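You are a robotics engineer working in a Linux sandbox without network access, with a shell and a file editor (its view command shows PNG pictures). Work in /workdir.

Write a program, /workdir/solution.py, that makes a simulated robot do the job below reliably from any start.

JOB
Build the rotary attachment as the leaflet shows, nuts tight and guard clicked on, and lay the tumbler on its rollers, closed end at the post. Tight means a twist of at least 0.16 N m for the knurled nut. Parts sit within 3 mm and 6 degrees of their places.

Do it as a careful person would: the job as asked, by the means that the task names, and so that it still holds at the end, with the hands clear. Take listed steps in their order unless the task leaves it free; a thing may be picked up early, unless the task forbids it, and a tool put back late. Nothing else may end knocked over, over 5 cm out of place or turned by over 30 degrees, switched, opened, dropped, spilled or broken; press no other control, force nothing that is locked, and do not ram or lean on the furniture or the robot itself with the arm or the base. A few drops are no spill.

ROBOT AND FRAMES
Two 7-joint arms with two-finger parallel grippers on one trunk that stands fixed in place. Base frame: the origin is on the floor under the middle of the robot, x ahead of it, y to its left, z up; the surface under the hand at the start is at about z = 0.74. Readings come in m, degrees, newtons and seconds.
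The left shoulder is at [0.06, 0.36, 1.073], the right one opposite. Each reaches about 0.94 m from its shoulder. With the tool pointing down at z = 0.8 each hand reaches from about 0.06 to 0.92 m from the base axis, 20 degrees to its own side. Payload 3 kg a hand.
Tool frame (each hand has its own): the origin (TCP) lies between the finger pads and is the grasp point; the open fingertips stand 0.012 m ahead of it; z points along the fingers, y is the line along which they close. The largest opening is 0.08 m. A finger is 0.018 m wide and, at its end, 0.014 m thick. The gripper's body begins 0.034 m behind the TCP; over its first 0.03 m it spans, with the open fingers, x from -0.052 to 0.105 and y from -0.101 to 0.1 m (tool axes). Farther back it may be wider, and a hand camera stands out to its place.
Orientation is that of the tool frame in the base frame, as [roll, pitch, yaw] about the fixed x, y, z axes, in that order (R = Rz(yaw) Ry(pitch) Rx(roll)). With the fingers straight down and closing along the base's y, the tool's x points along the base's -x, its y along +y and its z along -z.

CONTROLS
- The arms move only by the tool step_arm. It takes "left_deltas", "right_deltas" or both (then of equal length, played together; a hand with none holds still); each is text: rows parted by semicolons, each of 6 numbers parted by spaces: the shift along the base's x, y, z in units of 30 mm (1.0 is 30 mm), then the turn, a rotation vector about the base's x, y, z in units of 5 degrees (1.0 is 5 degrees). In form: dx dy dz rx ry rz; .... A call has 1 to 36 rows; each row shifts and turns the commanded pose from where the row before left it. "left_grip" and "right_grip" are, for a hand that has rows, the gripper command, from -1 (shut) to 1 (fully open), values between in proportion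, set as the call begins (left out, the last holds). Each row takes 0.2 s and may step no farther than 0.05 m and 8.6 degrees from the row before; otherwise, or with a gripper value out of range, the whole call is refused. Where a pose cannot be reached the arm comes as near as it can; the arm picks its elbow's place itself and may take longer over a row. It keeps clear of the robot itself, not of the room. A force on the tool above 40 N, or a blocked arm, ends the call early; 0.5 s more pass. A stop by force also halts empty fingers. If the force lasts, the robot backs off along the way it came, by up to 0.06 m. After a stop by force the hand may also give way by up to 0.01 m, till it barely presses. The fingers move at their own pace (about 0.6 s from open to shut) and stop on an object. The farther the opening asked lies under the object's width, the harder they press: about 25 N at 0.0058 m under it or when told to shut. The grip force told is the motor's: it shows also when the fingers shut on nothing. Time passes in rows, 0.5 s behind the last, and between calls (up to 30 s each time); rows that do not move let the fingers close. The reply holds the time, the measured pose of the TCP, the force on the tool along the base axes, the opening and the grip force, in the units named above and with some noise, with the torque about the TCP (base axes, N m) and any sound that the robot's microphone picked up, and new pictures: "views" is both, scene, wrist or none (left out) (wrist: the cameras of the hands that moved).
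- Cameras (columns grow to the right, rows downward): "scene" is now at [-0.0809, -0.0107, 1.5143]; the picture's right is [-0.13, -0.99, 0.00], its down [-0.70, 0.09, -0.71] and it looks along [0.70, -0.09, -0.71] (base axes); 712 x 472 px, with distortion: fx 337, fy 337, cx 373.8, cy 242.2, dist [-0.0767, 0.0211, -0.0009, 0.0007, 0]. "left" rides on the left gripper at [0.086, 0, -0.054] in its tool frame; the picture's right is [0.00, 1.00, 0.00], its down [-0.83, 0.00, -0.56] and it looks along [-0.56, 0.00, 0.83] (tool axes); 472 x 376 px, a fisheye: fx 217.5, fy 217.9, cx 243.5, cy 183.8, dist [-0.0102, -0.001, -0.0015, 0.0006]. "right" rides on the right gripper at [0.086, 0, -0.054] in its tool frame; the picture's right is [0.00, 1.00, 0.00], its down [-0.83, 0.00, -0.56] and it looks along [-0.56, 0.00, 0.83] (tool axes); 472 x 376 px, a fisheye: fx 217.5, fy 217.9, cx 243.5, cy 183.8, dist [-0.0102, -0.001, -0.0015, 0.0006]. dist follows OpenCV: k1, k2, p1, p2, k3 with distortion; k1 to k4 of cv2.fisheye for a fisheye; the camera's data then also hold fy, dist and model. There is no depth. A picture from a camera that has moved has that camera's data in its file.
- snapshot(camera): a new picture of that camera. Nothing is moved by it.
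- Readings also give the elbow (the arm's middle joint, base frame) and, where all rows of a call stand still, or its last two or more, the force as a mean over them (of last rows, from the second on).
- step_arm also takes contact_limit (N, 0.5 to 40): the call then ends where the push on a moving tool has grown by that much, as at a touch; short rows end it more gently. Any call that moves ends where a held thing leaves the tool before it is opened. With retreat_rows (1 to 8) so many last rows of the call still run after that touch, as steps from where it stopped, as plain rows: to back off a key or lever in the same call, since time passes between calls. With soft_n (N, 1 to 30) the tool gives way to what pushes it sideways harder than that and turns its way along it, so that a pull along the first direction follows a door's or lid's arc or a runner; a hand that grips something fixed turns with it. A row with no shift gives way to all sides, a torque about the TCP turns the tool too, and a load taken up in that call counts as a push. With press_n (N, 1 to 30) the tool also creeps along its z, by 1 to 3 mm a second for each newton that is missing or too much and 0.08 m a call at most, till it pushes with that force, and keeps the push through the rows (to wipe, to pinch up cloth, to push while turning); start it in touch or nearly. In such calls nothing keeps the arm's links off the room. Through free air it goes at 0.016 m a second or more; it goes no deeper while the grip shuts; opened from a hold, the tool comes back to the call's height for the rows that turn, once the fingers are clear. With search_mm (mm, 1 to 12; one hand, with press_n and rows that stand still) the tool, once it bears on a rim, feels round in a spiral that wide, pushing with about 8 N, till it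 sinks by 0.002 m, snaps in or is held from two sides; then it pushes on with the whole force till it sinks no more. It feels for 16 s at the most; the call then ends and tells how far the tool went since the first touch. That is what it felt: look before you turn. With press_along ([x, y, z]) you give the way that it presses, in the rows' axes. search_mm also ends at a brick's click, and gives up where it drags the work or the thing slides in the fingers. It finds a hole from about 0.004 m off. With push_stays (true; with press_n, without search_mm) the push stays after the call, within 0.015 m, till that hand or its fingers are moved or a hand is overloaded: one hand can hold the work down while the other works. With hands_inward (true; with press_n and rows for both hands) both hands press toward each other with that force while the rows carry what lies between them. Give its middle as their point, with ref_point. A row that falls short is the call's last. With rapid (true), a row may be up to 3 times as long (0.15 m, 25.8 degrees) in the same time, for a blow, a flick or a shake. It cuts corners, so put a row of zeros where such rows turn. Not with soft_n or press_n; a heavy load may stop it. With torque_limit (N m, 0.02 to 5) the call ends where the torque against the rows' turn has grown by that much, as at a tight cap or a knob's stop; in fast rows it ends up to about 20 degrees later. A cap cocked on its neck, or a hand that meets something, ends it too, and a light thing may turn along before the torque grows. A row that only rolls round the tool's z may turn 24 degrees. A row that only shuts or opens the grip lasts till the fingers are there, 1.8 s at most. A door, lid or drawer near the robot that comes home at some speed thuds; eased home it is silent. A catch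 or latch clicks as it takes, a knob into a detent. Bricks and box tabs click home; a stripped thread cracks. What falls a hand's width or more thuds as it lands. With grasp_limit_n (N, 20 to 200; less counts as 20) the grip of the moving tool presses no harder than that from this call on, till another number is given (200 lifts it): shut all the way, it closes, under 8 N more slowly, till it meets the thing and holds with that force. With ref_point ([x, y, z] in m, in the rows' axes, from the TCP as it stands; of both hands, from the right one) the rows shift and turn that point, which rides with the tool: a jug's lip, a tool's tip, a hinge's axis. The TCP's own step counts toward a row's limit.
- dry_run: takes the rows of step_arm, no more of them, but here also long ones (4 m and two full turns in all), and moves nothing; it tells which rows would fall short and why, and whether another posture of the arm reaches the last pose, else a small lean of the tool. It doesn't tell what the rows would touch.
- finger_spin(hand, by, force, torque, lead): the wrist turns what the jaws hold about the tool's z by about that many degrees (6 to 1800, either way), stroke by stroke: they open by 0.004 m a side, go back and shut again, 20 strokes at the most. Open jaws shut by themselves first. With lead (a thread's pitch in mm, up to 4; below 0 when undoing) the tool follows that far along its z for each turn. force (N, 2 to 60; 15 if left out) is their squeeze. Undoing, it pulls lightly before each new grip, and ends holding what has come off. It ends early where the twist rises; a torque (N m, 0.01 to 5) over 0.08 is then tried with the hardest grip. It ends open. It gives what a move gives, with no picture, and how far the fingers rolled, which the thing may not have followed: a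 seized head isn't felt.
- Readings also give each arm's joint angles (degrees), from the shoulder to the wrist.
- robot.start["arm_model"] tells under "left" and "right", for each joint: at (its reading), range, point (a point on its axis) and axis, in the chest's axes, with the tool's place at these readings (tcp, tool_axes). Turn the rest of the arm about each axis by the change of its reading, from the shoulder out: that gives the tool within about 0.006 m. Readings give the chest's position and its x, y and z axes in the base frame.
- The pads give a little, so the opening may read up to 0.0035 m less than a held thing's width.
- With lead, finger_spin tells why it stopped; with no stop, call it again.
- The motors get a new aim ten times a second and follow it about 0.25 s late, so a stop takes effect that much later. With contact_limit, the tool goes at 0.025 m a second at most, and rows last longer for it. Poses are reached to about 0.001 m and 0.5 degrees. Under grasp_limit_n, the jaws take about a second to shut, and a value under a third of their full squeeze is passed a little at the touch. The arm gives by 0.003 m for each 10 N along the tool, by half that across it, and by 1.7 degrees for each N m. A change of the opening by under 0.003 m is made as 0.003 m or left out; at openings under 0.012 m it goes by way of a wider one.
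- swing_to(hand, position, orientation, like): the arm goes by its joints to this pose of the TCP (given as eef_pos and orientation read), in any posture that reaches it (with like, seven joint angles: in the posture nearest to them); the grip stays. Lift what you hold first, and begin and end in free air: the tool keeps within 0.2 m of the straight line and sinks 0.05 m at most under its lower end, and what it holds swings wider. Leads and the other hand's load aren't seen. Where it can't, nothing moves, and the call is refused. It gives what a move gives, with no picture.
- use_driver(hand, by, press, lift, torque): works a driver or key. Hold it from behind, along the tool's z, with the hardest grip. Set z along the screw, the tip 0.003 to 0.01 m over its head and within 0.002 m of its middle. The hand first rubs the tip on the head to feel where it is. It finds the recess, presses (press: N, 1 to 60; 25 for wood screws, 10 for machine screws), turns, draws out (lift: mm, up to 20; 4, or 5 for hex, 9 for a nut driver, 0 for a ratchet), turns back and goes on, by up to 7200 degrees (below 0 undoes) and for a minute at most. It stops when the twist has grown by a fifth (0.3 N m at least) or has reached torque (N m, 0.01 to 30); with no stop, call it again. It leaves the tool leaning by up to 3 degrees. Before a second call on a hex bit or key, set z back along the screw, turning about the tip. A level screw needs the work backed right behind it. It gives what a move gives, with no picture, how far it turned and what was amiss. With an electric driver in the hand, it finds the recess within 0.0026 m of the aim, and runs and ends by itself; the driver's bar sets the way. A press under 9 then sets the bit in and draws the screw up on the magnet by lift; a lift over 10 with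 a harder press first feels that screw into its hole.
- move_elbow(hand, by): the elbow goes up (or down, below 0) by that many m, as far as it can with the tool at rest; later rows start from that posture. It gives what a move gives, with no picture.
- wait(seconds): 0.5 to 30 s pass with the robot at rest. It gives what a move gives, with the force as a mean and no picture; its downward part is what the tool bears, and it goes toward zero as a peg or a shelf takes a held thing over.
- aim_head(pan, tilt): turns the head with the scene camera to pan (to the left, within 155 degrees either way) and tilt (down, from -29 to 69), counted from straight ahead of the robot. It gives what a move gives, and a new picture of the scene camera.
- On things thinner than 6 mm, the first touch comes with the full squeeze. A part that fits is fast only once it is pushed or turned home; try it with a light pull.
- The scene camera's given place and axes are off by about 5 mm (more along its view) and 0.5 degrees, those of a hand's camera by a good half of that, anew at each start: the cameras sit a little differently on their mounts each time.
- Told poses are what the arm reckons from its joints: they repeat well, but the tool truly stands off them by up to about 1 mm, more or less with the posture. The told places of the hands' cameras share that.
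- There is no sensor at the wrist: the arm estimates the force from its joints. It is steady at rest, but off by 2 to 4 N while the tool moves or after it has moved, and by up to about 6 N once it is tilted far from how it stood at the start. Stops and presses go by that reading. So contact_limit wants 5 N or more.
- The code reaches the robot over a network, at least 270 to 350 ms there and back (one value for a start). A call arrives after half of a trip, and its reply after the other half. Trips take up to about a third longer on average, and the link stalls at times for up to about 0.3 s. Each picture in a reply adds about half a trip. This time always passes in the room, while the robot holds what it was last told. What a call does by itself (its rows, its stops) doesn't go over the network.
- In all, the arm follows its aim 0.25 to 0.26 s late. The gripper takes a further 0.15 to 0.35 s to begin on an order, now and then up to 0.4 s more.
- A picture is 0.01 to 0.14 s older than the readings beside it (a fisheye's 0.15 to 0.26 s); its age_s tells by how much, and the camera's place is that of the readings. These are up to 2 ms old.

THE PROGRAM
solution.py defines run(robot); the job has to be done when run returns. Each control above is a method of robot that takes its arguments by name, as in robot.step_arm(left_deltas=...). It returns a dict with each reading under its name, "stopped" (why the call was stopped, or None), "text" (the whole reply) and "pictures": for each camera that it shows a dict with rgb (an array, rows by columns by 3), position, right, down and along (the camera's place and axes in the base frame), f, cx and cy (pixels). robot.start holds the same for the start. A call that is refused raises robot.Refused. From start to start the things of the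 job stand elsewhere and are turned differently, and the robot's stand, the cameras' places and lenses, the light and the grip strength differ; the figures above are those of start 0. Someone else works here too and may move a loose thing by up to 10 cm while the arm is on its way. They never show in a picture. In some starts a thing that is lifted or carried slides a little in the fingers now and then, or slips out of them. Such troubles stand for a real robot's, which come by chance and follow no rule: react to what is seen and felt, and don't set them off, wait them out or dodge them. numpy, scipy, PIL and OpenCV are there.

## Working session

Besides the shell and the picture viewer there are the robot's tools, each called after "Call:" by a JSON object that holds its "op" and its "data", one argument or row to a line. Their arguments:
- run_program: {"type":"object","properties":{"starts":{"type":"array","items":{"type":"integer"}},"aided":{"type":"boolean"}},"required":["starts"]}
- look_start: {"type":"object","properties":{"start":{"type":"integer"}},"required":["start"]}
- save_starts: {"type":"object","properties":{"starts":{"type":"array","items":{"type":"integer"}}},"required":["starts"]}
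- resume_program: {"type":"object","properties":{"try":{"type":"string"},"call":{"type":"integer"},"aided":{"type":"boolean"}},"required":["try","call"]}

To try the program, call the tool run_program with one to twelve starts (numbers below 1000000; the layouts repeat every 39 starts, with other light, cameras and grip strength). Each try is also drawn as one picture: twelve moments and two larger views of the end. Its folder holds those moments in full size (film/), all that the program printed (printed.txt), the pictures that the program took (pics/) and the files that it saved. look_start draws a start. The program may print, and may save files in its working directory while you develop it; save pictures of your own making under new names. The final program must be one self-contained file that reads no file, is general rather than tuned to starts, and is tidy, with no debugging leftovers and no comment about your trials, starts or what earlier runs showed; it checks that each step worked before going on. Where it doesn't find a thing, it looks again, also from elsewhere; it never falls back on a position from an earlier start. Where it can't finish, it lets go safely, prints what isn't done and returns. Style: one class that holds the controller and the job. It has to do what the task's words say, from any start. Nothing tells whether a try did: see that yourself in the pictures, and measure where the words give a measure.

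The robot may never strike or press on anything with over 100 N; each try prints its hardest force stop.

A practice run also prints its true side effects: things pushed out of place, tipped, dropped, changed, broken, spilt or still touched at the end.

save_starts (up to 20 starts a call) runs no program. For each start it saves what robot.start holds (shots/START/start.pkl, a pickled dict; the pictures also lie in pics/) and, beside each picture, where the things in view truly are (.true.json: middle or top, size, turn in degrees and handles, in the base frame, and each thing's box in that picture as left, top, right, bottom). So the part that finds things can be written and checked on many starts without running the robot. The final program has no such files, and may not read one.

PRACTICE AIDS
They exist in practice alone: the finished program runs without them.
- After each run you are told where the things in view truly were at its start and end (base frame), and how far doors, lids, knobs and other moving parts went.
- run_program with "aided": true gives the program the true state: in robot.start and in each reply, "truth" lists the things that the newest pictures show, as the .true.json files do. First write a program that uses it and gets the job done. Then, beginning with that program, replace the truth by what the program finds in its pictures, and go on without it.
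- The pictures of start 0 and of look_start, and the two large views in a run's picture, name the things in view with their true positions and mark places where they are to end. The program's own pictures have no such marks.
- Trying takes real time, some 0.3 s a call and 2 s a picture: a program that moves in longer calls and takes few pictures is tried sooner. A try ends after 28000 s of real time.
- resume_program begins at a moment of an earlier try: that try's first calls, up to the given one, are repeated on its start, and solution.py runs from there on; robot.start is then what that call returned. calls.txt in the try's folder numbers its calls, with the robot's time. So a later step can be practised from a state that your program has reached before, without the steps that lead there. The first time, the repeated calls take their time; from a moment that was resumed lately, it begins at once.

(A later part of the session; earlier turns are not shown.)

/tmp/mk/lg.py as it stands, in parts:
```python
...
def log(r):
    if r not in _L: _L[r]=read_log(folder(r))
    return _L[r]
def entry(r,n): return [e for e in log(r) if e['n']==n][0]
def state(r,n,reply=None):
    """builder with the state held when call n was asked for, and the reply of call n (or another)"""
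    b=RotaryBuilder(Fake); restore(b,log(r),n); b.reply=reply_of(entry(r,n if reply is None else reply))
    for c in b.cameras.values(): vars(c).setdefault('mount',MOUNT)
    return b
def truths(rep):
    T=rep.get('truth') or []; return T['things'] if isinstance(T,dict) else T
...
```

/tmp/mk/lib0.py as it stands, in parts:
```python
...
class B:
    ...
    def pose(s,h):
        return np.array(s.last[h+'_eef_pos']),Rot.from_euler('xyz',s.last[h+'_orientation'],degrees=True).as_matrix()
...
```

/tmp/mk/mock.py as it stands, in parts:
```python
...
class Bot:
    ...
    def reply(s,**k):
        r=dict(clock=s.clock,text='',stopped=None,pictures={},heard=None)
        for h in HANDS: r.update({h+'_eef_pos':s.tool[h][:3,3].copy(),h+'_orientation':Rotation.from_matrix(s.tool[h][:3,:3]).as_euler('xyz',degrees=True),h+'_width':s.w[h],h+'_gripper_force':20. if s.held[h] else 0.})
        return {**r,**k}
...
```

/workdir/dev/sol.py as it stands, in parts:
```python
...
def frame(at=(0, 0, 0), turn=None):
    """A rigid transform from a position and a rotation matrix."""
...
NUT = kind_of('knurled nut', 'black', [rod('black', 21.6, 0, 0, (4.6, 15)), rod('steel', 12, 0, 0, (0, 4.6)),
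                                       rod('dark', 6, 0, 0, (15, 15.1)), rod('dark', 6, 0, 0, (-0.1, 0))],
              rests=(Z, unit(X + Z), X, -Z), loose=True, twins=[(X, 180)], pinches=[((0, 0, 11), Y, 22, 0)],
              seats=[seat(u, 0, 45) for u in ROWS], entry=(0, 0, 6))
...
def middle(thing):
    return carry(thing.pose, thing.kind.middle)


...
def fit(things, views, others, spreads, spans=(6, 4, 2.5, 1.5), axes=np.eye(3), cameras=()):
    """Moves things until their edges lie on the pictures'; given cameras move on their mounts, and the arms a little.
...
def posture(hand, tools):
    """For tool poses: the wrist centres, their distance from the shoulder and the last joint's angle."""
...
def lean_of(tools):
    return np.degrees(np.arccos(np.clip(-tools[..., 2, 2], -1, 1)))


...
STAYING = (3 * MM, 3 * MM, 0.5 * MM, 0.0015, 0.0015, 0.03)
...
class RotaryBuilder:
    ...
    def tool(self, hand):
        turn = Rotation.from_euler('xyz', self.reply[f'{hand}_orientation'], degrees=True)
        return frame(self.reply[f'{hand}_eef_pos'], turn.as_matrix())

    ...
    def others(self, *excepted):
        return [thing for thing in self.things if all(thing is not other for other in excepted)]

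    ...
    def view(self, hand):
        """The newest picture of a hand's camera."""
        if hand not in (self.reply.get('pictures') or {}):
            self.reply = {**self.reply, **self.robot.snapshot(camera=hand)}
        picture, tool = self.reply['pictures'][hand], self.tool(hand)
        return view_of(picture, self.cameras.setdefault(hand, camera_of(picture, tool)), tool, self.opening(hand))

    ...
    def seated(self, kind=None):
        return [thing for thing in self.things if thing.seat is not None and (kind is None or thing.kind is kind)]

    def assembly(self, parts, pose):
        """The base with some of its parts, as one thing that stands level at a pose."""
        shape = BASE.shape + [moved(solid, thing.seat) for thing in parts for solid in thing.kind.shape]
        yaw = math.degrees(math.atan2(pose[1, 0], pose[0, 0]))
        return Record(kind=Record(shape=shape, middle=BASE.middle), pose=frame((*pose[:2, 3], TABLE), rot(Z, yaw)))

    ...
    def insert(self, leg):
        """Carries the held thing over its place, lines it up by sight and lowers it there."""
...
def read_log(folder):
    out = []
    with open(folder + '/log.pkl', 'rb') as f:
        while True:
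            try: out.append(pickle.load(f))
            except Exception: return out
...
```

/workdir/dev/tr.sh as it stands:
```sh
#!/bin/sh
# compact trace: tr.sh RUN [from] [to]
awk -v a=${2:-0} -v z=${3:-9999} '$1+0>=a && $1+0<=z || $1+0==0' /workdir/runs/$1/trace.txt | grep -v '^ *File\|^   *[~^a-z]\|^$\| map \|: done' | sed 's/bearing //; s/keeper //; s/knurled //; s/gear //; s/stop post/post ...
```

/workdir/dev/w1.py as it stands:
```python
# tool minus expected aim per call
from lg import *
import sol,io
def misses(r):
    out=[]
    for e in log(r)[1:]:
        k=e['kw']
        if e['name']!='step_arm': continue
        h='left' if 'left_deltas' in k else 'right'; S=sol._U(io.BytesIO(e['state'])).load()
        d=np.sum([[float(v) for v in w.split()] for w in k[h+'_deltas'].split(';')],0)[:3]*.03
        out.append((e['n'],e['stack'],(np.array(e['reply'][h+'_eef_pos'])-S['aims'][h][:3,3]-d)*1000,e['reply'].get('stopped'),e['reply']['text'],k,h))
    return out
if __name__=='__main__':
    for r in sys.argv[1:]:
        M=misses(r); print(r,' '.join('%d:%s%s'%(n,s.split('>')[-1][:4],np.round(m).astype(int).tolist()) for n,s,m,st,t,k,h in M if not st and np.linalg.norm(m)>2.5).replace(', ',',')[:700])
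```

```bash
cd /workdir; cat > dev/j1.py <<'E'
import sys; sys.path.insert(0,'dev')
from sol import *
r=sys.argv[1]; L=read_log('runs/'+r); a,z=int(sys.argv[2]),int(sys.argv[3]); hand=sys.argv[4]
for e in L:
    if a<=e['n']<=z and (e['n']==0 or f'{hand}_deltas' in e['kw']):
        p=e['reply']; R=Rotation.from_euler('xyz',p[hand+'_orientation'],degrees=True).as_matrix(); T=frame(p[hand+'_eef_pos'],R)
        w,s,roll=posture(hand,T)
        print(e['n'],e['stack'][-28:],np.round(T[:3,3]*1000).astype(int),'lean %.0f roll %.0f st %.3f'%(lean_of(T),roll,s),np.round(p[hand+'_joint angles']).astype(int),np.round(np.array(p[hand+'_elbow'])*1000).astype(int))
E
python3 dev/j1.py 020_start116 0 230 left | grep -v -E "grip|home_in|lower" | head -70
```

```text
0  [ 499  285 1028] lean 0 roll 10 st 0.394 [  4 -14   6 141   2  53   8] [  60  352 1399]
6 survey>tour>look_at>travel [708 367 918] lean 0 roll -1 st 0.562 [ -2  27   1 104  -1  49   0] [ 277  364 1317]
7 survey>tour>look_at>travel [552 342 918] lean 0 roll 22 st 0.408 [  3   5  -1 138   0  37  22] [ 167  356 1381]
8 survey>tour>look_at>travel [632 236 918] lean 0 roll -73 st 0.501 [  0  18  13 119  -6  44 -69] [ 236  342 1348]
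9 survey>tour>look_at>travel [639 146 918] lean 0 roll 20 st 0.532 [ 18  22   3 112  -2  46  21] [ 246  296 1334]
10 mount>take>take>travel [686 257 823] lean 0 roll -87 st 0.548 [ -6  36  16 108 -15  38 -78] [ 311  363 1282]
12 mount>take>take>move [686 257 768] lean 0 roll -87 st 0.554 [ -4  43  14 106 -17  34 -76] [ 334  361 1251]
14 mount>insert>travel [688 256 856] lean 0 roll -86 st 0.549 [ -6  33  17 107 -13  42 -77] [ 298  363 1296]
15 cover>take_stock>rise>travel [688 256 900] lean 0 roll -86 st 0.550 [ -8  28  18 107 -12  46 -78] [ 280  363 1314]
16 ke_stock>tour>look_at>travel [762 370 930] lean 15 roll -1 st 0.676 [ 0 46  0 68  0 81 -1] [ 345  363 1232]
17 ke_stock>tour>look_at>travel [557 345 918] lean 0 roll 22 st 0.413 [  4   5  -2 137   0  37  22] [ 171  355 1380]
18 ke_stock>tour>look_at>travel [638 240 919] lean 0 roll -73 st 0.506 [  1  19  11 118  -5  44 -70] [ 238  342 1346]
19 ke_stock>tour>look_at>travel [643 149 918] lean 0 roll 20 st 0.535 [ 19  23   1 111  -1  46  20] [ 247  295 1332]
20 r>look_at>travel>park>travel [ 420  450 1000] lean 0 roll -14 st 0.315 [ -1 -26 -14 156  -8  50  -8] [  -8  379 1392]
26 n>look_around>look_at>travel [714 338 844] lean 15 roll -36 st 0.609 [  9  41  -6  92  -6  59 -37] [ 326  325 1259]
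27 n>look_around>look_at>travel [696 335 843] lean 0 roll 47 st 0.550 [ 17  34 -15 107  13  41  39] [ 299  311 1291]
28 mount>take>take>travel [754 330 851] lean 0 roll -121 st 0.608 [  -6   42   11   92  -10   48 -115] [ 330  375 1256]
29 mount>take>take>travel [754 330 829] lean 0 roll -121 st 0.609 [  -6   44   10   91  -10   46 -115] [ 337  376 1245]
31 mount>take>take>move [754 331 774] lean 0 roll -120 st 0.613 [  -6   50    9   90  -11   42 -114] [ 354  376 1215]
33 mount>insert>travel [764 124 856] lean 0 roll 20 st 0.656 [ 26  50 -10  75   9  56  16] [ 332  246 1214]
37 mount>let_go>move [762 124 844] lean 0 roll 21 st 0.653 [25 50 -9 77  9 54 16] [ 333  246 1212]
38 mount>take>take>travel [556 298 823] lean 8 roll -51 st 0.396 [  3  18   5 140  13  17 -58] [ 236  345 1348]
40 mount>take>take>move [556 297 768] lean 7 roll -52 st 0.408 [  2  27   6 138  14  10 -59] [ 277  346 1316]
42 mount>insert>travel [716 123 849] lean 8 roll 25 st 0.585 [ 30  39 -10  98   6  36  20] [ 296  243 1266]
46 mount>let_go>move [716 123 837] lean 8 roll 25 st 0.585 [ 30  41 -11  98   7  35  19] [ 299  239 1260]
47 mount>take>take>travel [554 396 829] lean 15 roll 101 st 0.410 [ 48  26 -46 138   9  25  87] [ 231  257 1332]
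49 mount>take>take>move [555 393 774] lean 15 roll 102 st 0.420 [ 41  34 -37 136  15  19  84] [ 267  246 1299]
51 mount>insert>travel [663 169 863] lean 11 roll 72 st 0.528 [ 47  32 -29 113   9  34  61] [ 247  219 1300]
52 cover>take_stock>rise>travel [662 169 900] lean 11 roll 71 st 0.528 [ 48  28 -30 113   7  38  62] [ 233  229 1317]
53 ke_stock>tour>look_at>travel [760 370 931] lean 15 roll -1 st 0.675 [ 11  47 -18  68  13  82  -7] [ 345  330 1230]
54 ke_stock>tour>look_at>travel [556 346 919] lean 0 roll 22 st 0.411 [ 28   6 -26 138   4  37  19] [ 169  343 1381]
55 ke_stock>tour>look_at>travel [636 240 918] lean 0 roll -73 st 0.503 [ 23  18 -11 118   5  43 -76] [ 229  307 1347]
56 ke_stock>tour>look_at>travel [642 149 919] lean 0 roll 20 st 0.535 [ 40  24 -21 111  12  47  12] [ 233  256 1330]
57 r>look_at>travel>park>travel [ 420  450 1000] lean 0 roll -14 st 0.314 [ 20 -30 -35 155 -21  52   2] [ -19  438 1380]
63 n>look_around>look_at>travel [706 317 844] lean 0 roll -41 st 0.560 [ 27  38 -25 104  22  43 -55] [ 300  277 1278]
64 n>look_around>look_at>travel [706 296 844] lean 0 roll 50 st 0.561 [ 42  44 -41 103  37  48  28] [ 291  223 1258]
65 mount>shift>take>take>travel [704 294 813] lean 37 roll -89 st 0.509 [ 49  46 -42 117 -28   9 -88] [ 280  195 1249]
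67 mount>shift>take>take>move [704 294 757] lean 38 roll -86 st 0.523 [ 47  54 -41 113 -28   5 -84] [ 299  183 1208]
69 mount>shift>put_away>travel [694  44 806] lean 38 roll 64 st 0.545 [ 62  54 -32 106  38  -4  10] [ 236  118 1203]
70 mount>shift>put_away>move [694  43 793] lean 38 roll 66 st 0.549 [ 62  55 -31 106  38  -4  11] [ 240  116 1194]
72 t>shift>put_away>let_go>move [693  44 846] lean 38 roll 61 st 0.535 [ 67  50 -37 109  40   0   8] [ 218  118 1225]
73 m>look_around>look_at>travel [687  54 866] lean 0 roll -19 st 0.609 [ 47  43 -26  90  22  51 -32] [ 270  186 1253]
74 m>look_around>look_at>travel [687  33 866] lean 0 roll 73 st 0.619 [ 59  50 -40  86  36  57  53] [ 252  145 1227]
75 take>take>travel>park>travel [ 420  450 1000] lean 0 roll -14 st 0.315 [ 42 -43 -55 154 -40  61  17] [ -31  532 1336]
89 mount>shift>take>take>travel [715 338 812] lean 15 roll -34 st 0.613 [ 148  -58 -132   87  -52   72  -11] [ 344  467 1193]
91 mount>shift>take>take>move [715 339 757] lean 15 roll -34 st 0.619 [ 147  -65 -131   85  -58   71  -10] [ 355  475 1155]
93 mount>shift>put_away>travel [626 249 772] lean 15 roll -65 st 0.511 [ 143  -56 -125  111  -73   62  -31] [ 331  479 1210]
94 mount>shift>put_away>move [626 249 757] lean 15 roll -65 st 0.514 [ 144  -58 -126  110  -74   61  -30] [ 336  478 1201]
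96 t>shift>put_away>let_go>move [626 249 812] lean 15 roll -66 st 0.506 [ 140  -52 -121  113  -70   65  -33] [ 318  482 1232]
97 mount>shift>take>take>travel [626 278 811] lean 37 roll 65 st 0.491 [ 121  -57 -122  121  -18   31   93] [ 270  570 1209]
99 mount>shift>take>take>move [626 276 757] lean 38 roll 62 st 0.504 [ 126  -62 -128  118  -19   28   91] [ 290  568 1177]
101 mount>shift>put_away>travel [694  44 806] lean 38 roll 65 st 0.545 [ 161  -62 -127  102 -113   46   98] [ 367  393 1180]
102 mount>shift>put_away>move [693  44 792] lean 38 roll 66 st 0.549 [ 157  -70 -120  102 -119   52   96] [ 374  416 1144]
104 t>shift>put_away>let_go>move [693  44 846] lean 38 roll 61 st 0.534 [ 152  -68 -113  105 -116   56   92] [ 366  434 1161]
105 m>look_around>look_at>travel [688  54 866] lean 0 roll -19 st 0.611 [ 156  -75 -105   86  -73   77   13] [ 376  411 1137]
106 m>look_around>look_at>travel [688  34 866] lean 0 roll 72 st 0.620 [ 161  -70 -110   84  -67   73  103] [ 376  387 1153]
107 mount>take>take>travel [691  45 837] lean 7 roll -71 st 0.608 [ 154  -82 -103   87  -76   72  -34] [ 379  426 1101]
109 mount>take>take>move [691  45 782] lean 7 roll -72 st 0.613 [ 156  -85 -107   85  -79   68  -35] [ 381  420 1076]
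111 mount>insert>travel [708  -9 858] lean 6 roll -8 st 0.638 [163 -91 -91  77 -93  84  23] [ 386  371 1065]
112 cover>take_stock>rise>travel [708  -9 900] lean 6 roll -8 st 0.639 [164 -83 -94  77 -84  82  23] [ 385  370 1105]
113 ke_stock>tour>look_at>travel [758 369 931] lean 15 roll -1 st 0.673 [140 -79 -94  64 -72 104  25] [ 352  494 1128]
114 ke_stock>tour>look_at>travel [554 345 919] lean 0 roll 22 st 0.409 [ 98 -79 -86 131 -79  86  70] [ 187  654 1137]
115 ke_stock>tour>look_at>travel [634 240 918] lean 0 roll -73 st 0.502 [122 -83 -87 112 -82  90 -30] [ 297  580 1116]
116 ke_stock>tour>look_at>travel [640 150 918] lean 0 roll 20 st 0.532 [135 -79 -90 106 -80  87  61] [ 338  521 1131]
117 r>look_at>travel>park>travel [ 420  450 1000] lean 0 roll -14 st 0.315 [ 65 -81 -68 149 -66  93  37] [  -1  671 1153]
137 ke_stock>tour>look_at>travel [762 376 932] lean 15 roll -14 st 0.674 [ 142  -75 -100   64  -69  103   10] [ 353  486 1142]
138 ke_stock>tour>look_at>travel [557 346 919] lean 0 roll 22 st 0.413 [ 98 -71 -88 131 -74  79  68] [ 185  643 1179]
139 ke_stock>tour>look_at>travel [637 240 920] lean 0 roll -73 st 0.505 [123 -78 -90 112 -78  85 -31] [ 296  575 1141]
140 ke_stock>tour>look_at>travel [643 150 919] lean 0 roll 20 st 0.535 [136 -72 -94 106 -74  81  59] [ 334  514 1162]
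141 t>look_at>travel>park>travel [ 420  451 1000] lean 0 roll -14 st 0.315 [ 65 -81 -68 149 -67  93  37] [  -1  671 1153]
```

```bash
cd /workdir/dev; cat > w2.py <<'E'
from w1 import *
r=sys.argv[1]; a,z=int(sys.argv[2]),int(sys.argv[3])
for (n,s,m,st,t,k,h) in misses(r):
    if a<=n<=z:
        p=entry(r,n)['reply']; o={x:(round(y,2) if isinstance(y,float) else y) for x,y in k.items() if 'deltas' not in x and x!='views'}
        print(n,s.split('>')[-1],len(k[h+'_deltas'].split(';')),np.round(m,1),'z%.1f'%(p[h+'_eef_pos'][2]*1000),p[h+'_contact_force'],np.round(p[h+'_joint angles']).astype(int),list(o.values()),(st or '')[:30])
E
./tr.sh 020_start81 | grep -n -i -E "nut" | head -20; python3 - <<'E'
from lg import *
L=log('020_start81'); ns=[e['n'] for e in L if 'twist' in e['stack']]; print(ns[0],ns[-1]); print(entry('020_start81',ns[3])['reply']['text'])
E
```

```text
77: 146 477.2 take nut left final cost 1.8 leans [8, 8] tight 0
78: 148 491.1 see1(True moved 1.0 0) nut q0.83 [688 -36 753] err [0.3 0.2 0.7] yaw -15.1/13.0 t 0.0/0
79: 152 504.2 held(slid [-0.7 -0. -0.1] 0.0) nut q0.79 [798 74 830] err [-0.2 0.6 0.8] yaw -162.7/-135.0 t 0.1/0
81: 154 508.1 * the nut is held up 8 mm above its place
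83: 159 519.1 sits(True off 0.1) nut q0.71 [799 72 813] err [1.3 0.5 1.3] yaw -162.8/-135.0 t 0.1/0
100: 220 667.7 sits(True off 1.0) nut q0.74 [798 71 805] err [0.1 0.1 -0.6] yaw -162.7/150.0 t 0.2/0
101: 220 667.7 take nut right final cost 1.7 leans [8, 7] tight 0
102: 222 678.5 see1(True moved 0.4 0) nut q0.83 [643 115 753] err [-0.4 0.5 0.6] yaw -0.0/163.0 t 0.0/0
103: 226 688.1 held(slid [1.1 -0.1 -1.6] 0.0) nut q0.73 [804 -103 830] err [-1. -0.2 1.8] yaw 47.0/-150.0 t 0.2/0
106: 230 695.8 sits(True off 0.6) nut q0.71 [804 -101 813] err [-0.6 0.4 1.4] yaw 47.3/-149.0 t 1.4/0
116: 262 793.7 * the fingers did not close on the nut as they should
127: 290 863.6 sits(True off 0.8) nut q0.68 [776 -72 807] err [0.1 2.2 1.3] yaw 28.9/132.0 t 0.4/0
164 288
clock: 545.4
left_eef_pos: [0.7989, 0.0699, 0.8179]
left_orientation: [180.0, -0.2, -99.7]
left_contact_force: [0.0, -0.4, -0.5]
left_wrist_torque: [-0.02, 0.02, -0.09]
left_width: 0.0312
left_gripper_force: 0.0
left_joint angles: [24.2, 67.9, -5.9, 47.8, 6.3, 64.5, 99.6]
left_elbow: [0.3591, 0.2349, 1.1161]
right_eef_pos: [0.4197, -0.4499, 0.9997]
right_orientation: [-179.9, 0.0, -179.9]
right_contact_force: [-0.2, 0.6, -2.5]
right_wrist_torque: [-0.16, -0.11, -0.09]
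right_width: 0.022
right_gripper_force: 0.1
right_joint angles: [8.2, -27.6, -22.7, 155.9, -13.6, 50.7, -3.6]
right_elbow: [-0.0141, -0.403, 1.3879]
left joints allow a turn about the tool's z of: [320.0, -20.0]
chest position: [-0.0, -0.0, 1.073]
chest axes: [[1.0, 0.0, 0.0001], [0.0, 1.0, 0.0], [-0.0001, 0.0, 1.0]]
head pan, tilt: [-4.8, 44.6]
```

```bash
cd /workdir/dev; python3 w2.py 020_start81 160 190; python3 w2.py 020_start81 231 264
```

```text
160 travel 36 [ 0.1 -0.8 -0. ] z855.9 [-1.3, 0.5, -1.5] [23 63 -3 51  3 66 75] [-0.22] 
161 travel 10 [ 0.2 -0.6 -0.3] z853.4 [1.2, -1.4, -0.8] [25 64 -7 49  6 67 99] [-0.22] 
162 home_in 2 [-0.  -0.2  0.2] z839.2 [-0.8, 0.4, -1.9] [24 65 -6 49  7 65 99] [] 
163 move 7 [-0.1 -0.1 -0.7] z818.3 [1.4, 0.4, -2.1] [24 68 -6 48  7 64 99] [9] 
164 grip 1 [ 0.  -0.1 -0.4] z818.4 [1.4, 0.4, -2.1] [24 68 -6 48  7 64 99] [-0.51] 
165 twist 14 [ 1.   0.5 -0.2] z818.0 [1.6, 2.9, -1.3] [   8   71   28   47  -29   67 -160] [True] 
166 grip 1 [-0.6 -0.9 -0.9] z817.3 [0.5, 0.6, -2.4] [   8   71   28   48  -29   66 -159] [-0.22] 
167 twist 15 [ 0.3 -0.7 -0.3] z817.9 [0.0, -0.4, -0.5] [ 24  68  -6  48   6  64 100] [True] 
168 grip 1 [-0.1 -0.  -0.7] z817.4 [0.0, -0.1, -1.9] [24 68 -6 48  6 64 99] [-0.51] 
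169 twist 14 [ 1.   0.1 -0.5] z817.0 [5.0, 0.3, 0.0] [   8   71   29   48  -30   66 -160] [True] 
170 grip 1 [ 0.  -0.1 -1.4] z816.1 [1.2, -0.8, -1.5] [   8   71   29   47  -30   67 -159] [-0.22] 
171 twist 15 [-0.4  0.1 -1.3] z816.2 [-0.3, 0.7, -2.8] [ 24  68  -6  48   6  64 100] [True] 
172 grip 1 [ 0.1  0.2 -0.9] z816.2 [0.9, -0.9, -2.7] [24 68 -6 48  6 64 99] [-0.51] 
173 twist 14 [ 0.5  0.4 -1. ] z815.7 [2.0, 2.8, -0.3] [   8   71   29   47  -30   67 -160] [True] 
174 grip 1 [ 0.  -0.3 -1.8] z814.9 [-1.1, 0.2, -0.7] [   8   71   29   47  -30   67 -159] [-0.22] 
175 twist 15 [-0.2 -0.4 -1.6] z815.1 [-1.1, 0.8, -1.0] [ 24  68  -5  48   6  64 100] [True] 
176 grip 1 [-0.4 -0.2 -1.5] z814.8 [-1.0, 0.4, -1.1] [24 68 -5 48  6 64 99] [-0.51] 
177 twist 14 [ 0.6  0.3 -1.8] z814.2 [2.8, -0.7, -0.9] [   8   71   29   47  -30   67 -160] [True] 
178 grip 1 [-0.5  0.3 -1.8] z814.2 [0.0, -0.5, -0.4] [   8   71   29   48  -30   66 -159] [-0.22] 
179 twist 15 [-0.3 -0.2 -2.2] z813.8 [1.7, -0.6, -2.1] [24 68 -6 48  6 64 99] [True] 
180 home_in 1 [ 0.  -0.2 -2.2] z813.4 [3.1, -0.6, -0.6] [24 68 -6 48  6 64 99] [] 
181 grip 1 [ 0.1 -0.3 -2.1] z813.5 [2.9, -1.0, -0.5] [24 68 -6 48  6 64 99] [-0.51] 
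182 twist 14 [-0.1 -0.5 -1.9] z813.0 [-2.0, -0.4, -0.7] [   8   71   29   48  -30   66 -160] [True] 
183 grip 1 [-0.1 -0.5 -3.1] z811.8 [0.4, -0.2, -0.2] [   8   71   29   48  -30   66 -159] [-0.22] 
184 twist 15 [-0.2 -0.6 -3. ] z811.9 [1.3, -1.6, -2.2] [ 24  68  -6  48   6  64 100] [True] 
185 grip 1 [ 0.  -0.5 -2.8] z812.1 [1.4, -1.2, -1.9] [24 68 -6 48  6 64 99] [-0.51] 
186 twist 14 [ 0.1 -0.3 -3. ] z811.6 [0.9, -1.2, 0.2] [   8   72   29   47  -30   67 -160] [True] 
187 grip 1 [ 0.1 -0.4 -3. ] z811.6 [1.5, -1.0, 0.3] [   8   72   29   47  -30   67 -160] [-0.22] 
188 twist 15 [ 0.3 -0.3 -3.3] z811.3 [1.8, -1.4, 0.0] [24 69 -5 48  6 64 99] [True] 
189 home_in 1 [ 0.4  0.3 -3.1] z810.8 [1.8, -1.2, -1.0] [24 68 -5 48  6 64 99] [] 
190 grip 1 [ 0.2  0.3 -2.9] z811.0 [-0.5, -0.5, 0.4] [24 68 -5 48  6 64 99] [-0.51] 
231 travel 31 [-0.7  0.6 -1. ] z852.8 [0.1, -0.5, -1.1] [   3   66   32   52  -31   68 -180] [-0.22] 
232 home_in 2 [-0.3  0.6 -0.9] z838.1 [-0.9, 1.5, -0.6] [   4   68   31   51  -31   68 -180] [] 
233 move 6 [-0.1  0.2 -0.9] z818.1 [0.1, -0.2, -0.2] [   4   70   31   50  -32   66 -180] [9] 
234 grip 1 [ 0.2 -0.3 -0.2] z818.6 [3.5, -0.3, 0.2] [   4   70   31   51  -32   66 -181] [-0.51] 
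235 twist 14 [ 0.2 -0.6 -0.8] z817.5 [-0.8, -2.8, 1.4] [23 66 -8 52  8 62 76] [True] 
236 grip 1 [-0.1  0.1 -0.6] z817.7 [-0.2, 1.6, -0.6] [23 66 -8 52  8 62 76] [-0.22] 
237 twist 15 [-0.4  0.1 -0.4] z817.9 [-0.2, -0.3, -0.1] [   4   69   30   51  -30   66 -181] [True] 
238 grip 1 [-0.  -0.6 -0.5] z817.7 [-3.0, -2.0, 0.2] [   4   69   30   51  -30   66 -181] [-0.51] 
239 twist 14 [ 0.3 -0.7 -0.4] z817.1 [1.0, -1.9, 0.7] [23 66 -7 52  7 62 77] [True] 
240 grip 1 [-0.6  0.  -1.3] z816.2 [0.5, 0.7, -0.2] [23 66 -7 52  7 62 77] [-0.22] 
241 twist 15 [-0.4 -0.3 -1.1] z816.4 [0.3, 0.4, -0.3] [   4   70   30   51  -31   66 -181] [True] 
242 grip 1 [-0.1 -0.6 -1. ] z816.2 [-0.9, -1.9, 0.4] [   5   70   30   50  -31   66 -181] [-0.51] 
243 twist 14 [ 0.3 -1.  -1.3] z815.4 [-2.5, -3.6, 0.7] [24 66 -8 51  8 63 76] [True] 
244 grip 1 [ 0.1  0.  -1.4] z815.4 [0.4, 0.3, -0.1] [24 66 -8 51  8 63 76] [-0.22] 
245 twist 15 [-0.   0.1 -2.4] z814.4 [-0.6, 0.8, -0.2] [   5   70   29   51  -30   65 -181] [True] 
246 grip 1 [ 0.3 -0.3 -2.1] z814.7 [-0.5, 1.1, 0.2] [   5   70   29   51  -30   65 -181] [-0.51] 
247 twist 14 [-0.2 -0.6 -2.3] z813.7 [-2.5, -1.9, -0.9] [23 66 -6 52  7 62 77] [True] 
248 grip 1 [ 0.1  0.7 -2.3] z813.7 [-0.4, -0.8, -0.4] [23 66 -6 51  7 63 77] [-0.22] 
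249 twist 15 [-0.   0.7 -2.5] z813.5 [-1.2, 0.6, -2.1] [   4   70   30   50  -32   66 -181] [True] 
250 grip 1 [ 0.1 -0.2 -2.5] z813.5 [-0.8, -0.4, -1.4] [   4   70   30   50  -31   66 -180] [-0.51] 
251 twist 14 [-0.4 -0.4 -2.5] z812.7 [0.7, -0.4, 0.4] [23 66 -8 52  8 62 76] [True] 
252 grip 1 [-0.4 -0.4 -2.6] z812.7 [-1.8, -0.3, 0.5] [23 66 -8 52  8 62 76] [-0.22] 
253 twist 15 [-0.3  0.  -2.8] z812.5 [1.0, -0.5, -0.5] [   5   70   29   50  -30   66 -181] [True] 
254 grip 1 [-0.1 -0.4 -2.8] z812.5 [0.9, 0.5, -0.8] [   5   70   29   51  -30   65 -181] [-0.51] 
255 twist 14 [-0.3 -0.5 -3. ] z811.5 [-2.9, -3.3, 2.1] [23 66 -6 52  7 62 77] [True] 
256 grip 1 [-0.3 -0.6 -3. ] z811.5 [0.4, -0.5, -0.7] [23 66 -6 52  7 62 77] [-0.22] 
257 twist 15 [ 0.2  0.5 -3.5] z811.0 [-0.9, -0.3, -1.7] [   5   71   30   50  -31   66 -181] [True] 
258 grip 1 [ 0.5 -0.2 -3.4] z811.1 [-1.5, 0.3, -1.7] [   5   71   30   50  -31   66 -179] [-0.51] 
259 twist 14 [ 0.1 -5.  -3.5] z810.2 [-0.8, -1.7, 0.7] [ 14  66  10  52 -10  62 -37] [True] stopped in row 8 (right hand):
260 grip 1 [-0.2  0.1 -0.3] z809.9 [-0.8, -0.8, 0.9] [ 14  66  10  52 -10  62 -37] [-0.22] 
261 twist 9 [ 2.2 -2.   1.8] z815.9 [3.9, -2.2, 1.8] [   5   70   29   50  -30   66 -181] [True] 
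262 grip 1 [ 0.2  0.3 -0.1] z814.0 [-0.6, -2.2, -1.9] [   5   70   29   51  -30   65 -181] [-1.0] 
263 grip 1 [ 0.2  0.3 -0.1] z814.0 [-0.8, -2.1, -1.8] [   5   70   29   51  -30   65 -181] [-0.84] 
264 move 5 [ 0.1  0.9 -0.5] z868.6 [-1.3, -0.3, -1.9] [   4   65   30   52  -29   69 -181] [] 
```

```bash
cd /workdir/dev; python3 w1.py 020_start112 020_start106 020_start85 020_start92 020_start115
```

```text
020_start112 236:twis[-1,2,1] 237:grip[-1,2,1] 241:twis[-2,3,1] 242:grip[-2,3,1] 246:twis[-1,2,1] 247:grip[-1,2,1] 251:twis[-2,3,0] 252:grip[-2,3,0] 256:twis[-1,2,1] 257:grip[-1,2,1] 274:twis[-1,2,1] 275:grip[-1,2,1] 293:twis[-1,2,0] 294:grip[-1,2,0] 306:twis[-2,2,1] 307:grip[-2,2,1] 316:twis[-1,2,1] 317:grip[-1,2,1] 331:twis[-2,3,1] 332:grip[-2,3,1] 355:twis[-2,2,1] 356:grip[-2,2,1]
020_start106 202:twis[-1,2,0] 254:twis[-1,2,0] 268:twis[-1,3,0] 269:grip[-1,3,1]
020_start85 145:grip[0,0,-2] 169:grip[0,0,-3] 227:twis[-1,3,0] 228:grip[-1,3,0]
020_start92 
020_start115 457:move[0,0,3] 458:grip[0,0,3]
```

```bash
cd /workdir/dev; python3 w2.py 020_start112 228 258; python3 - <<'E'
from lg import *
print(entry('020_start112',241)['reply']['text'][:900])
E
```

```text
228 twist 10 [-0.4  0.2  0.4] z823.2 [-0.9, -0.3, 2.7] [ 35  69 -25  53  50  52 -70] [True] 
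229 home_in 1 [-0.3  0.1 -0.4] z823.0 [-0.9, -0.5, 2.6] [ 35  69 -25  53  50  52 -70] [] 
230 grip 1 [ 0.  -0.  -0.2] z823.1 [-0.8, -0.6, 2.7] [ 35  69 -25  53  50  52 -70] [-0.51] 
231 twist 9 [-1.   1.8 -0.2] z822.9 [-4.3, 1.0, 2.5] [ 54  77 -51  58  45  45  24] [True] 
232 grip 1 [-1.   1.9 -0.2] z822.9 [-0.4, -1.3, 2.4] [ 54  77 -50  58  45  45  24] [-0.22] 
233 twist 10 [0.  0.  0.1] z823.2 [-2.9, -0.9, 1.7] [ 34  69 -22  53  48  51 -70] [True] 
234 home_in 1 [0.1 0.7 0.4] z823.4 [-2.9, -0.8, 1.8] [ 34  68 -22  53  48  51 -70] [] 
235 grip 1 [-0.1  0.1  0.3] z823.4 [-2.2, -1.4, 1.5] [ 34  68 -22  53  48  51 -70] [-0.51] 
236 twist 9 [-1.3  2.3  1.1] z823.9 [-3.5, 1.5, 3.1] [ 54  76 -49  58  43  45  25] [True] 
237 grip 1 [-1.2  2.4  1.1] z823.9 [-0.1, -1.2, 3.4] [ 54  76 -49  58  43  45  25] [-0.22] 
238 twist 10 [ 0.2 -0.1 -0.1] z822.7 [-1.1, -0.6, 0.9] [ 32  68 -20  53  45  51 -69] [True] 
239 home_in 1 [0.1 0.4 0.4] z822.9 [-1.1, -0.6, 1.0] [ 33  68 -20  53  45  51 -68] [] 
240 grip 1 [-0.2  0.5  1.1] z823.7 [-0.6, 1.5, 2.4] [ 33  68 -20  54  45  50 -69] [-0.51] 
241 twist 9 [-1.5  2.9  1.1] z823.4 [-1.6, 5.5, 3.4] [ 53  75 -48  58  41  44  26] [True] 
242 grip 1 [-1.5  3.   1.1] z823.4 [1.1, -1.2, 2.6] [ 53  75 -48  58  41  44  26] [-0.22] 
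243 twist 10 [-0.2 -0.5  0.5] z822.8 [-1.2, -1.6, 1.3] [ 32  68 -18  54  43  50 -68] [True] 
244 home_in 1 [-0.   0.6  0.9] z823.2 [-1.2, -1.0, 1.9] [ 32  68 -18  54  42  50 -68] [] 
245 grip 1 [0.2 0.3 0.7] z823.2 [-0.8, -0.9, 1.9] [ 32  68 -18  54  42  50 -68] [-0.51] 
246 twist 9 [-1.   2.3  0.9] z823.0 [0.9, 2.8, 3.5] [ 52  75 -46  59  40  44  26] [True] 
247 grip 1 [-0.9  2.4  1. ] z823.1 [-0.5, -1.9, 3.2] [ 52  75 -46  58  40  44  26] [-0.22] 
248 twist 10 [-0.2 -0.   0.7] z822.8 [-0.9, -0.9, 1.9] [ 31  67 -16  54  40  49 -68] [True] 
249 home_in 1 [-0.3  0.3  0.3] z822.9 [-0.8, -1.1, 1.8] [ 31  67 -16  54  41  49 -68] [] 
250 grip 1 [-0.2  0.2  0.2] z822.9 [-0.5, -1.1, 1.9] [ 31  67 -16  54  41  49 -68] [-0.51] 
251 twist 9 [-1.6  2.9  0.3] z822.7 [-3.9, 5.1, 2.9] [ 52  74 -45  59  38  44  27] [True] 
252 grip 1 [-1.6  2.9  0.3] z822.7 [-0.8, -0.9, 2.9] [ 52  74 -45  58  38  44  27] [-0.22] 
253 twist 10 [0.3 0.2 0.7] z823.1 [0.3, -1.6, 1.9] [ 30  67 -14  54  39  49 -67] [True] 
254 home_in 1 [-0.2 -0.5  0.7] z823.0 [0.3, -1.5, 1.8] [ 30  67 -14  54  39  49 -67] [] 
255 grip 1 [-0.3  0.3  0.5] z822.9 [1.1, -1.5, 1.4] [ 30  67 -14  54  39  49 -67] [-0.51] 
256 twist 9 [-1.4  2.1  0.8] z822.8 [-3.9, 1.0, 3.5] [ 52  74 -45  59  38  43  27] [True] 
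257 grip 1 [-1.3  2.   0.9] z822.9 [-0.5, -2.1, 2.0] [ 52  74 -45  59  38  43  27] [-0.22] 
258 twist 10 [-0.3 -0.   0.4] z822.4 [-1.4, -3.0, 0.8] [ 29  67 -13  54  38  48 -67] [True] 
clock: 766.4
left_eef_pos: [0.42, 0.4507, 0.9993]
left_orientation: [-180.0, -0.1, -179.9]
left_contact_force: [0.1, 0.9, -2.0]
left_wrist_torque: [0.07, 0.12, -0.05]
left_width: 0.0276
left_gripper_force: 0.1
left_joint angles: [-78.8, -53.7, 62.5, 152.2, 49.7, 69.5, -52.5]
left_elbow: [0.0871, 0.1179, 1.291]
right_eef_pos: [0.8119, -0.0074, 0.8234]
right_orientation: [179.9, 22.4, 169.5]
right_contact_force: [-1.6, 5.5, 3.4]
right_wrist_torque: [0.03, 0.26, 0.14]
right_width: 0.0223
right_gripper_force: 13.1
right_joint angles: [53.1, 75.1, -47.5, 58.5, 41.4, 44.3, 25.8]
right_elbow: [0.301, -0.141, 1.0999]
right joints allow a turn about the tool's z of: [100.0, -260.0]
chest position: [-0.0001, 0.0003, 1.0731]
chest axes: [[1.0, 0.0, 0.0001], [0.0, 1.0, -0.0002], [-0.0001, 0.0002, 1.0]]
head pan, tilt: [5.3, 42.3]
```

```bash
cd /workdir/dev; cat off.py | head -50; cat > w3.py <<'E'
from lg import *
import sol
for r in sys.argv[1:]:
    L=log(r); out=[]
    for e in L:
        if e['stack'].endswith('twist') and e['reply'].get('pictures'):
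            n=e['n']; b=state(r,n); h=list(b.reply['pictures'])[0]; v=b.view(h)
            fixed=[t for t in b.seated() if not t.kind.round]; whole=b.assembly(fixed,b.base.pose)
            fit([whole],[v],b.others(b.base,*fixed),[STAYING],(8,5,3,1.5))
            T=[t for t in truths(b.reply) if t['name']=='rotary base']; N=[t for t in truths(b.reply) if t['name']=='knurled nut']
            if not N: continue
            t=min(N,key=lambda t:np.linalg.norm(np.array(t['centre'])-v.tool[:3,3]))
            nut=min(b.seated(NUT),key=lambda t:np.linalg.norm(middle(t)-v.tool[:3,3]))
            e0=((b.base.pose@nut.seat)[:2,3]-t['centre'][:2])*1000; e1=((whole.pose@nut.seat)[:2,3]-t['centre'][:2])*1000
            out.append('%d q%.2f s%d %.1f>%.1f'%(n,whole.quality,whole.support,np.linalg.norm(e0),np.linalg.norm(e1)))
    print(r,' | '.join(out[::2]))
E
OMP_NUM_THREADS=1 python3 w3.py 020_start81 020_start92 020_start105 020_start112 020_start86
```

```text
import sys,json,glob,os,time,re; sys.path.insert(0,'/workdir/dev')
from sol import *
from m2 import tile
from truth import truth
np.set_printoptions(precision=2,suppress=True,linewidth=200)
MOUNT=frame((0.086,0,-0.054),np.array([[0,1,0],[-0.8267,0,-0.5626],[-0.5626,0,0.8267]]).T)
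def cams(): return {h:Record(error=np.eye(4),mount=MOUNT) for h in HANDS}
def picture(path):
    c=json.load(open(path.replace('.png','.json'))); c['rgb']=cv2.imread(path)[:,:,::-1]; return c
def load(path,C,opening=0.08):
    c=picture(path); v=view_of(c,C.setdefault(path.split('_')[-1][:-4],Record(error=np.eye(4),mount=MOUNT)),camera_of(c,np.eye(4)).mount@inverse(MOUNT),opening); v.rgb=c['rgb']; v.name=os.path.basename(path); return v
def draw(v,things,scale=2,crop=None,hand=False,others=None):
    im=cv2.resize((255*(v.rgb[:,:,::-1]/255)**0.8).astype(np.uint8),None,fx=scale,fy=scale,interpolation=cv2.INTER_CUBIC)
    pts=[]
    for t in things:
        e=outline(v,t,things if others is None else others)
        if e is None: continue
        pts.append(e.pixels)
        for p in (e.pixels+0.5)*scale-0.5: cv2.circle(im,(int(round(p[0])),int(round(p[1]))),1 if scale>3 else 0,(0,255,0),-1)
    if hand:
        m=cv2.resize(open_field(v),None,fx=scale,fy=scale); im[cv2.Canny((m*255).astype(np.uint8),50,100)>0]=(0,0,255)
    if crop is not None and pts:
        P=np.vstack(pts[:1]); lo=np.maximum((P.min(0)-crop)*scale,0).astype(int); hi=((P.max(0)+crop)*scale).astype(int); im=im[lo[1]:hi[1],lo[0]:hi[0]]
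    im=im[::-1,::-1].copy(); cv2.putText(im,v.name,(3,12),0,0.4,(0,255,255),1); return im
NAMES={'rotary base':BASE,'bearing block':BLOCK,'stepper motor':MOTOR,'drive roller':ROLLER,'keeper bar':BAR,'knurled nut':NUT,'gear guard':GUARD,'stop post':POST,'steel tumbler':TUMBLER}
def true_things(i):
    out=[]
    for t in truth(i%39):
        k=NAMES.get(t['name'])
        if k is None: continue
        R=rot(Z,t['yaw'])
        if k is ROLLER: R=LYING
        elif t['tilt']: R=R@rot(X,t['tilt'])
        out.append(Record(kind=k,pose=frame(np.array(t['centre'])-R@k.middle+[0,0,0.0005*(k in(BLOCK,NUT))+0.002*(k is BASE)],R),tilt=t['tilt']))
    return out
def say(t):
    R=t.pose[:3,:3]; return '%-13s %s yaw %6.1f tilt %5.1f q %.2f n %d'%(t.kind.name,np.round(middle(t)*1000,1),math.degrees(math.atan2(R[1,0],R[0,0])),angle(R[:,2],Z),getattr(t,'quality',-1),getattr(t,'support',-1))
class Fake: start={'clock':0,'left_eef_pos':[.6,.25,1.],'right_eef_pos':[.6,-.25,1.],'left_orientation':[180,0,180],'right_orientation':[180,0,180]}
020_start81 167 q0.55 s444 0.7>1.8 | 175 q0.54 s406 0.7>0.5 | 184 q0.56 s387 0.7>0.6 | 193 q0.56 s372 1.0>0.5 | 203 q0.59 s396 0.7>0.4 | 213 q0.55 s397 0.2>0.1 | 237 q0.41 s307 1.6>1.4 | 245 q0.41 s302 1.6>1.3 | 253 q0.42 s281 1.6>2.3 | 261 q0.07 s249 37.5>34.5 | 276 q0.45 s250 1.9>0.5 | 284 q0.43 s255 1.9>0.8
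020_start92 127 q0.57 s454 0.5>0.2 | 137 q0.58 s449 0.4>0.8 | 147 q0.61 s449 0.5>0.3 | 155 q0.62 s422 0.2>0.2 | 164 q0.60 s431 0.3>0.3 | 173 q0.61 s426 0.1>0.4 | 200 q0.76 s288 1.2>1.9 | 210 q0.77 s286 1.2>1.8 | 219 q0.76 s285 0.3>1.3 | 228 q0.77 s289 1.2>1.6 | 237 q0.77 s283 0.9>1.7 | 247 q0.77 s281 0.7>1.4 | 257 q0.78 s286 0.6>0.5 | 267 q0.79 s286 0.9>1.5 | 277 q0.79 s285 0.6>1.1 | 287 q0.80 s282 0.6>1.3 | 297 q0.79 s283 0.9>1.0 | 306 q0.79 s282 0.6>0.8
020_start105 153 q0.54 s400 1.4>0.5 | 161 q0.53 s397 1.4>0.9 | 169 q0.50 s401 1.4>0.4 | 177 q0.50 s383 1.4>0.9 | 185 q0.52 s389 1.4>1.3 | 193 q0.53 s381 1.4>0.5 | 201 q0.48 s382 0.6>0.1 | 209 q0.51 s383 0.6>0.5 | 217 q0.51 s372 0.6>0.7 | 225 q0.51 s374 0.6>0.4 | 233 q0.50 s378 0.6>0.2 | 260 q0.49 s267 1.0>1.1 | 268 q0.48 s266 1.0>1.2 | 276 q0.48 s258 1.0>1.2 | 289 q0.45 s252 0.3>0.6 | 297 q0.44 s265 0.3>1.1
020_start112 159 q0.51 s470 0.6>0.5 | 167 q0.51 s458 0.6>0.4 | 175 q0.57 s462 0.6>0.1 | 185 q0.56 s455 0.7>0.9 | 195 q0.55 s461 0.7>0.3 | 205 q0.57 s455 0.8>0.6 | 233 q0.66 s391 1.8>2.3 | 243 q0.66 s387 2.7>2.3 | 253 q0.68 s387 2.8>2.1 | 262 q0.66 s391 2.2>2.3 | 271 q0.67 s391 1.5>2.5 | 281 q0.66 s385 2.4>1.9 | 290 q0.66 s387 1.1>2.4 | 299 q0.63 s379 2.5>2.1 | 308 q0.65 s376 2.6>0.8 | 318 q0.66 s374 2.6>2.1 | 328 q0.64 s374 2.4>3.0 | 338 q0.62 s374 2.0>2.1 | 348 q0.64 s374 2.1>2.0 | 357 q0.67 s373 2.5>2.5 | 366 q0.66 s373 2.4>2.4 | 375 q0.63 s373 2.7>2.6
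020_start86 137 q0.54 s443 0.7>0.4 | 146 q0.58 s448 0.5>0.8 | 154 q0.59 s442 1.0>1.2 | 163 q0.56 s443 0.3>1.1 | 173 q0.56 s438 0.8>1.0 | 182 q0.57 s442 0.5>0.8 | 216 q0.62 s346 1.2>1.1 | 225 q0.60 s345 1.2>1.7 | 235 q0.61 s346 0.8>1.1 | 243 q0.61 s343 1.3>2.2 | 253 q0.62 s350 0.9>2.1
```

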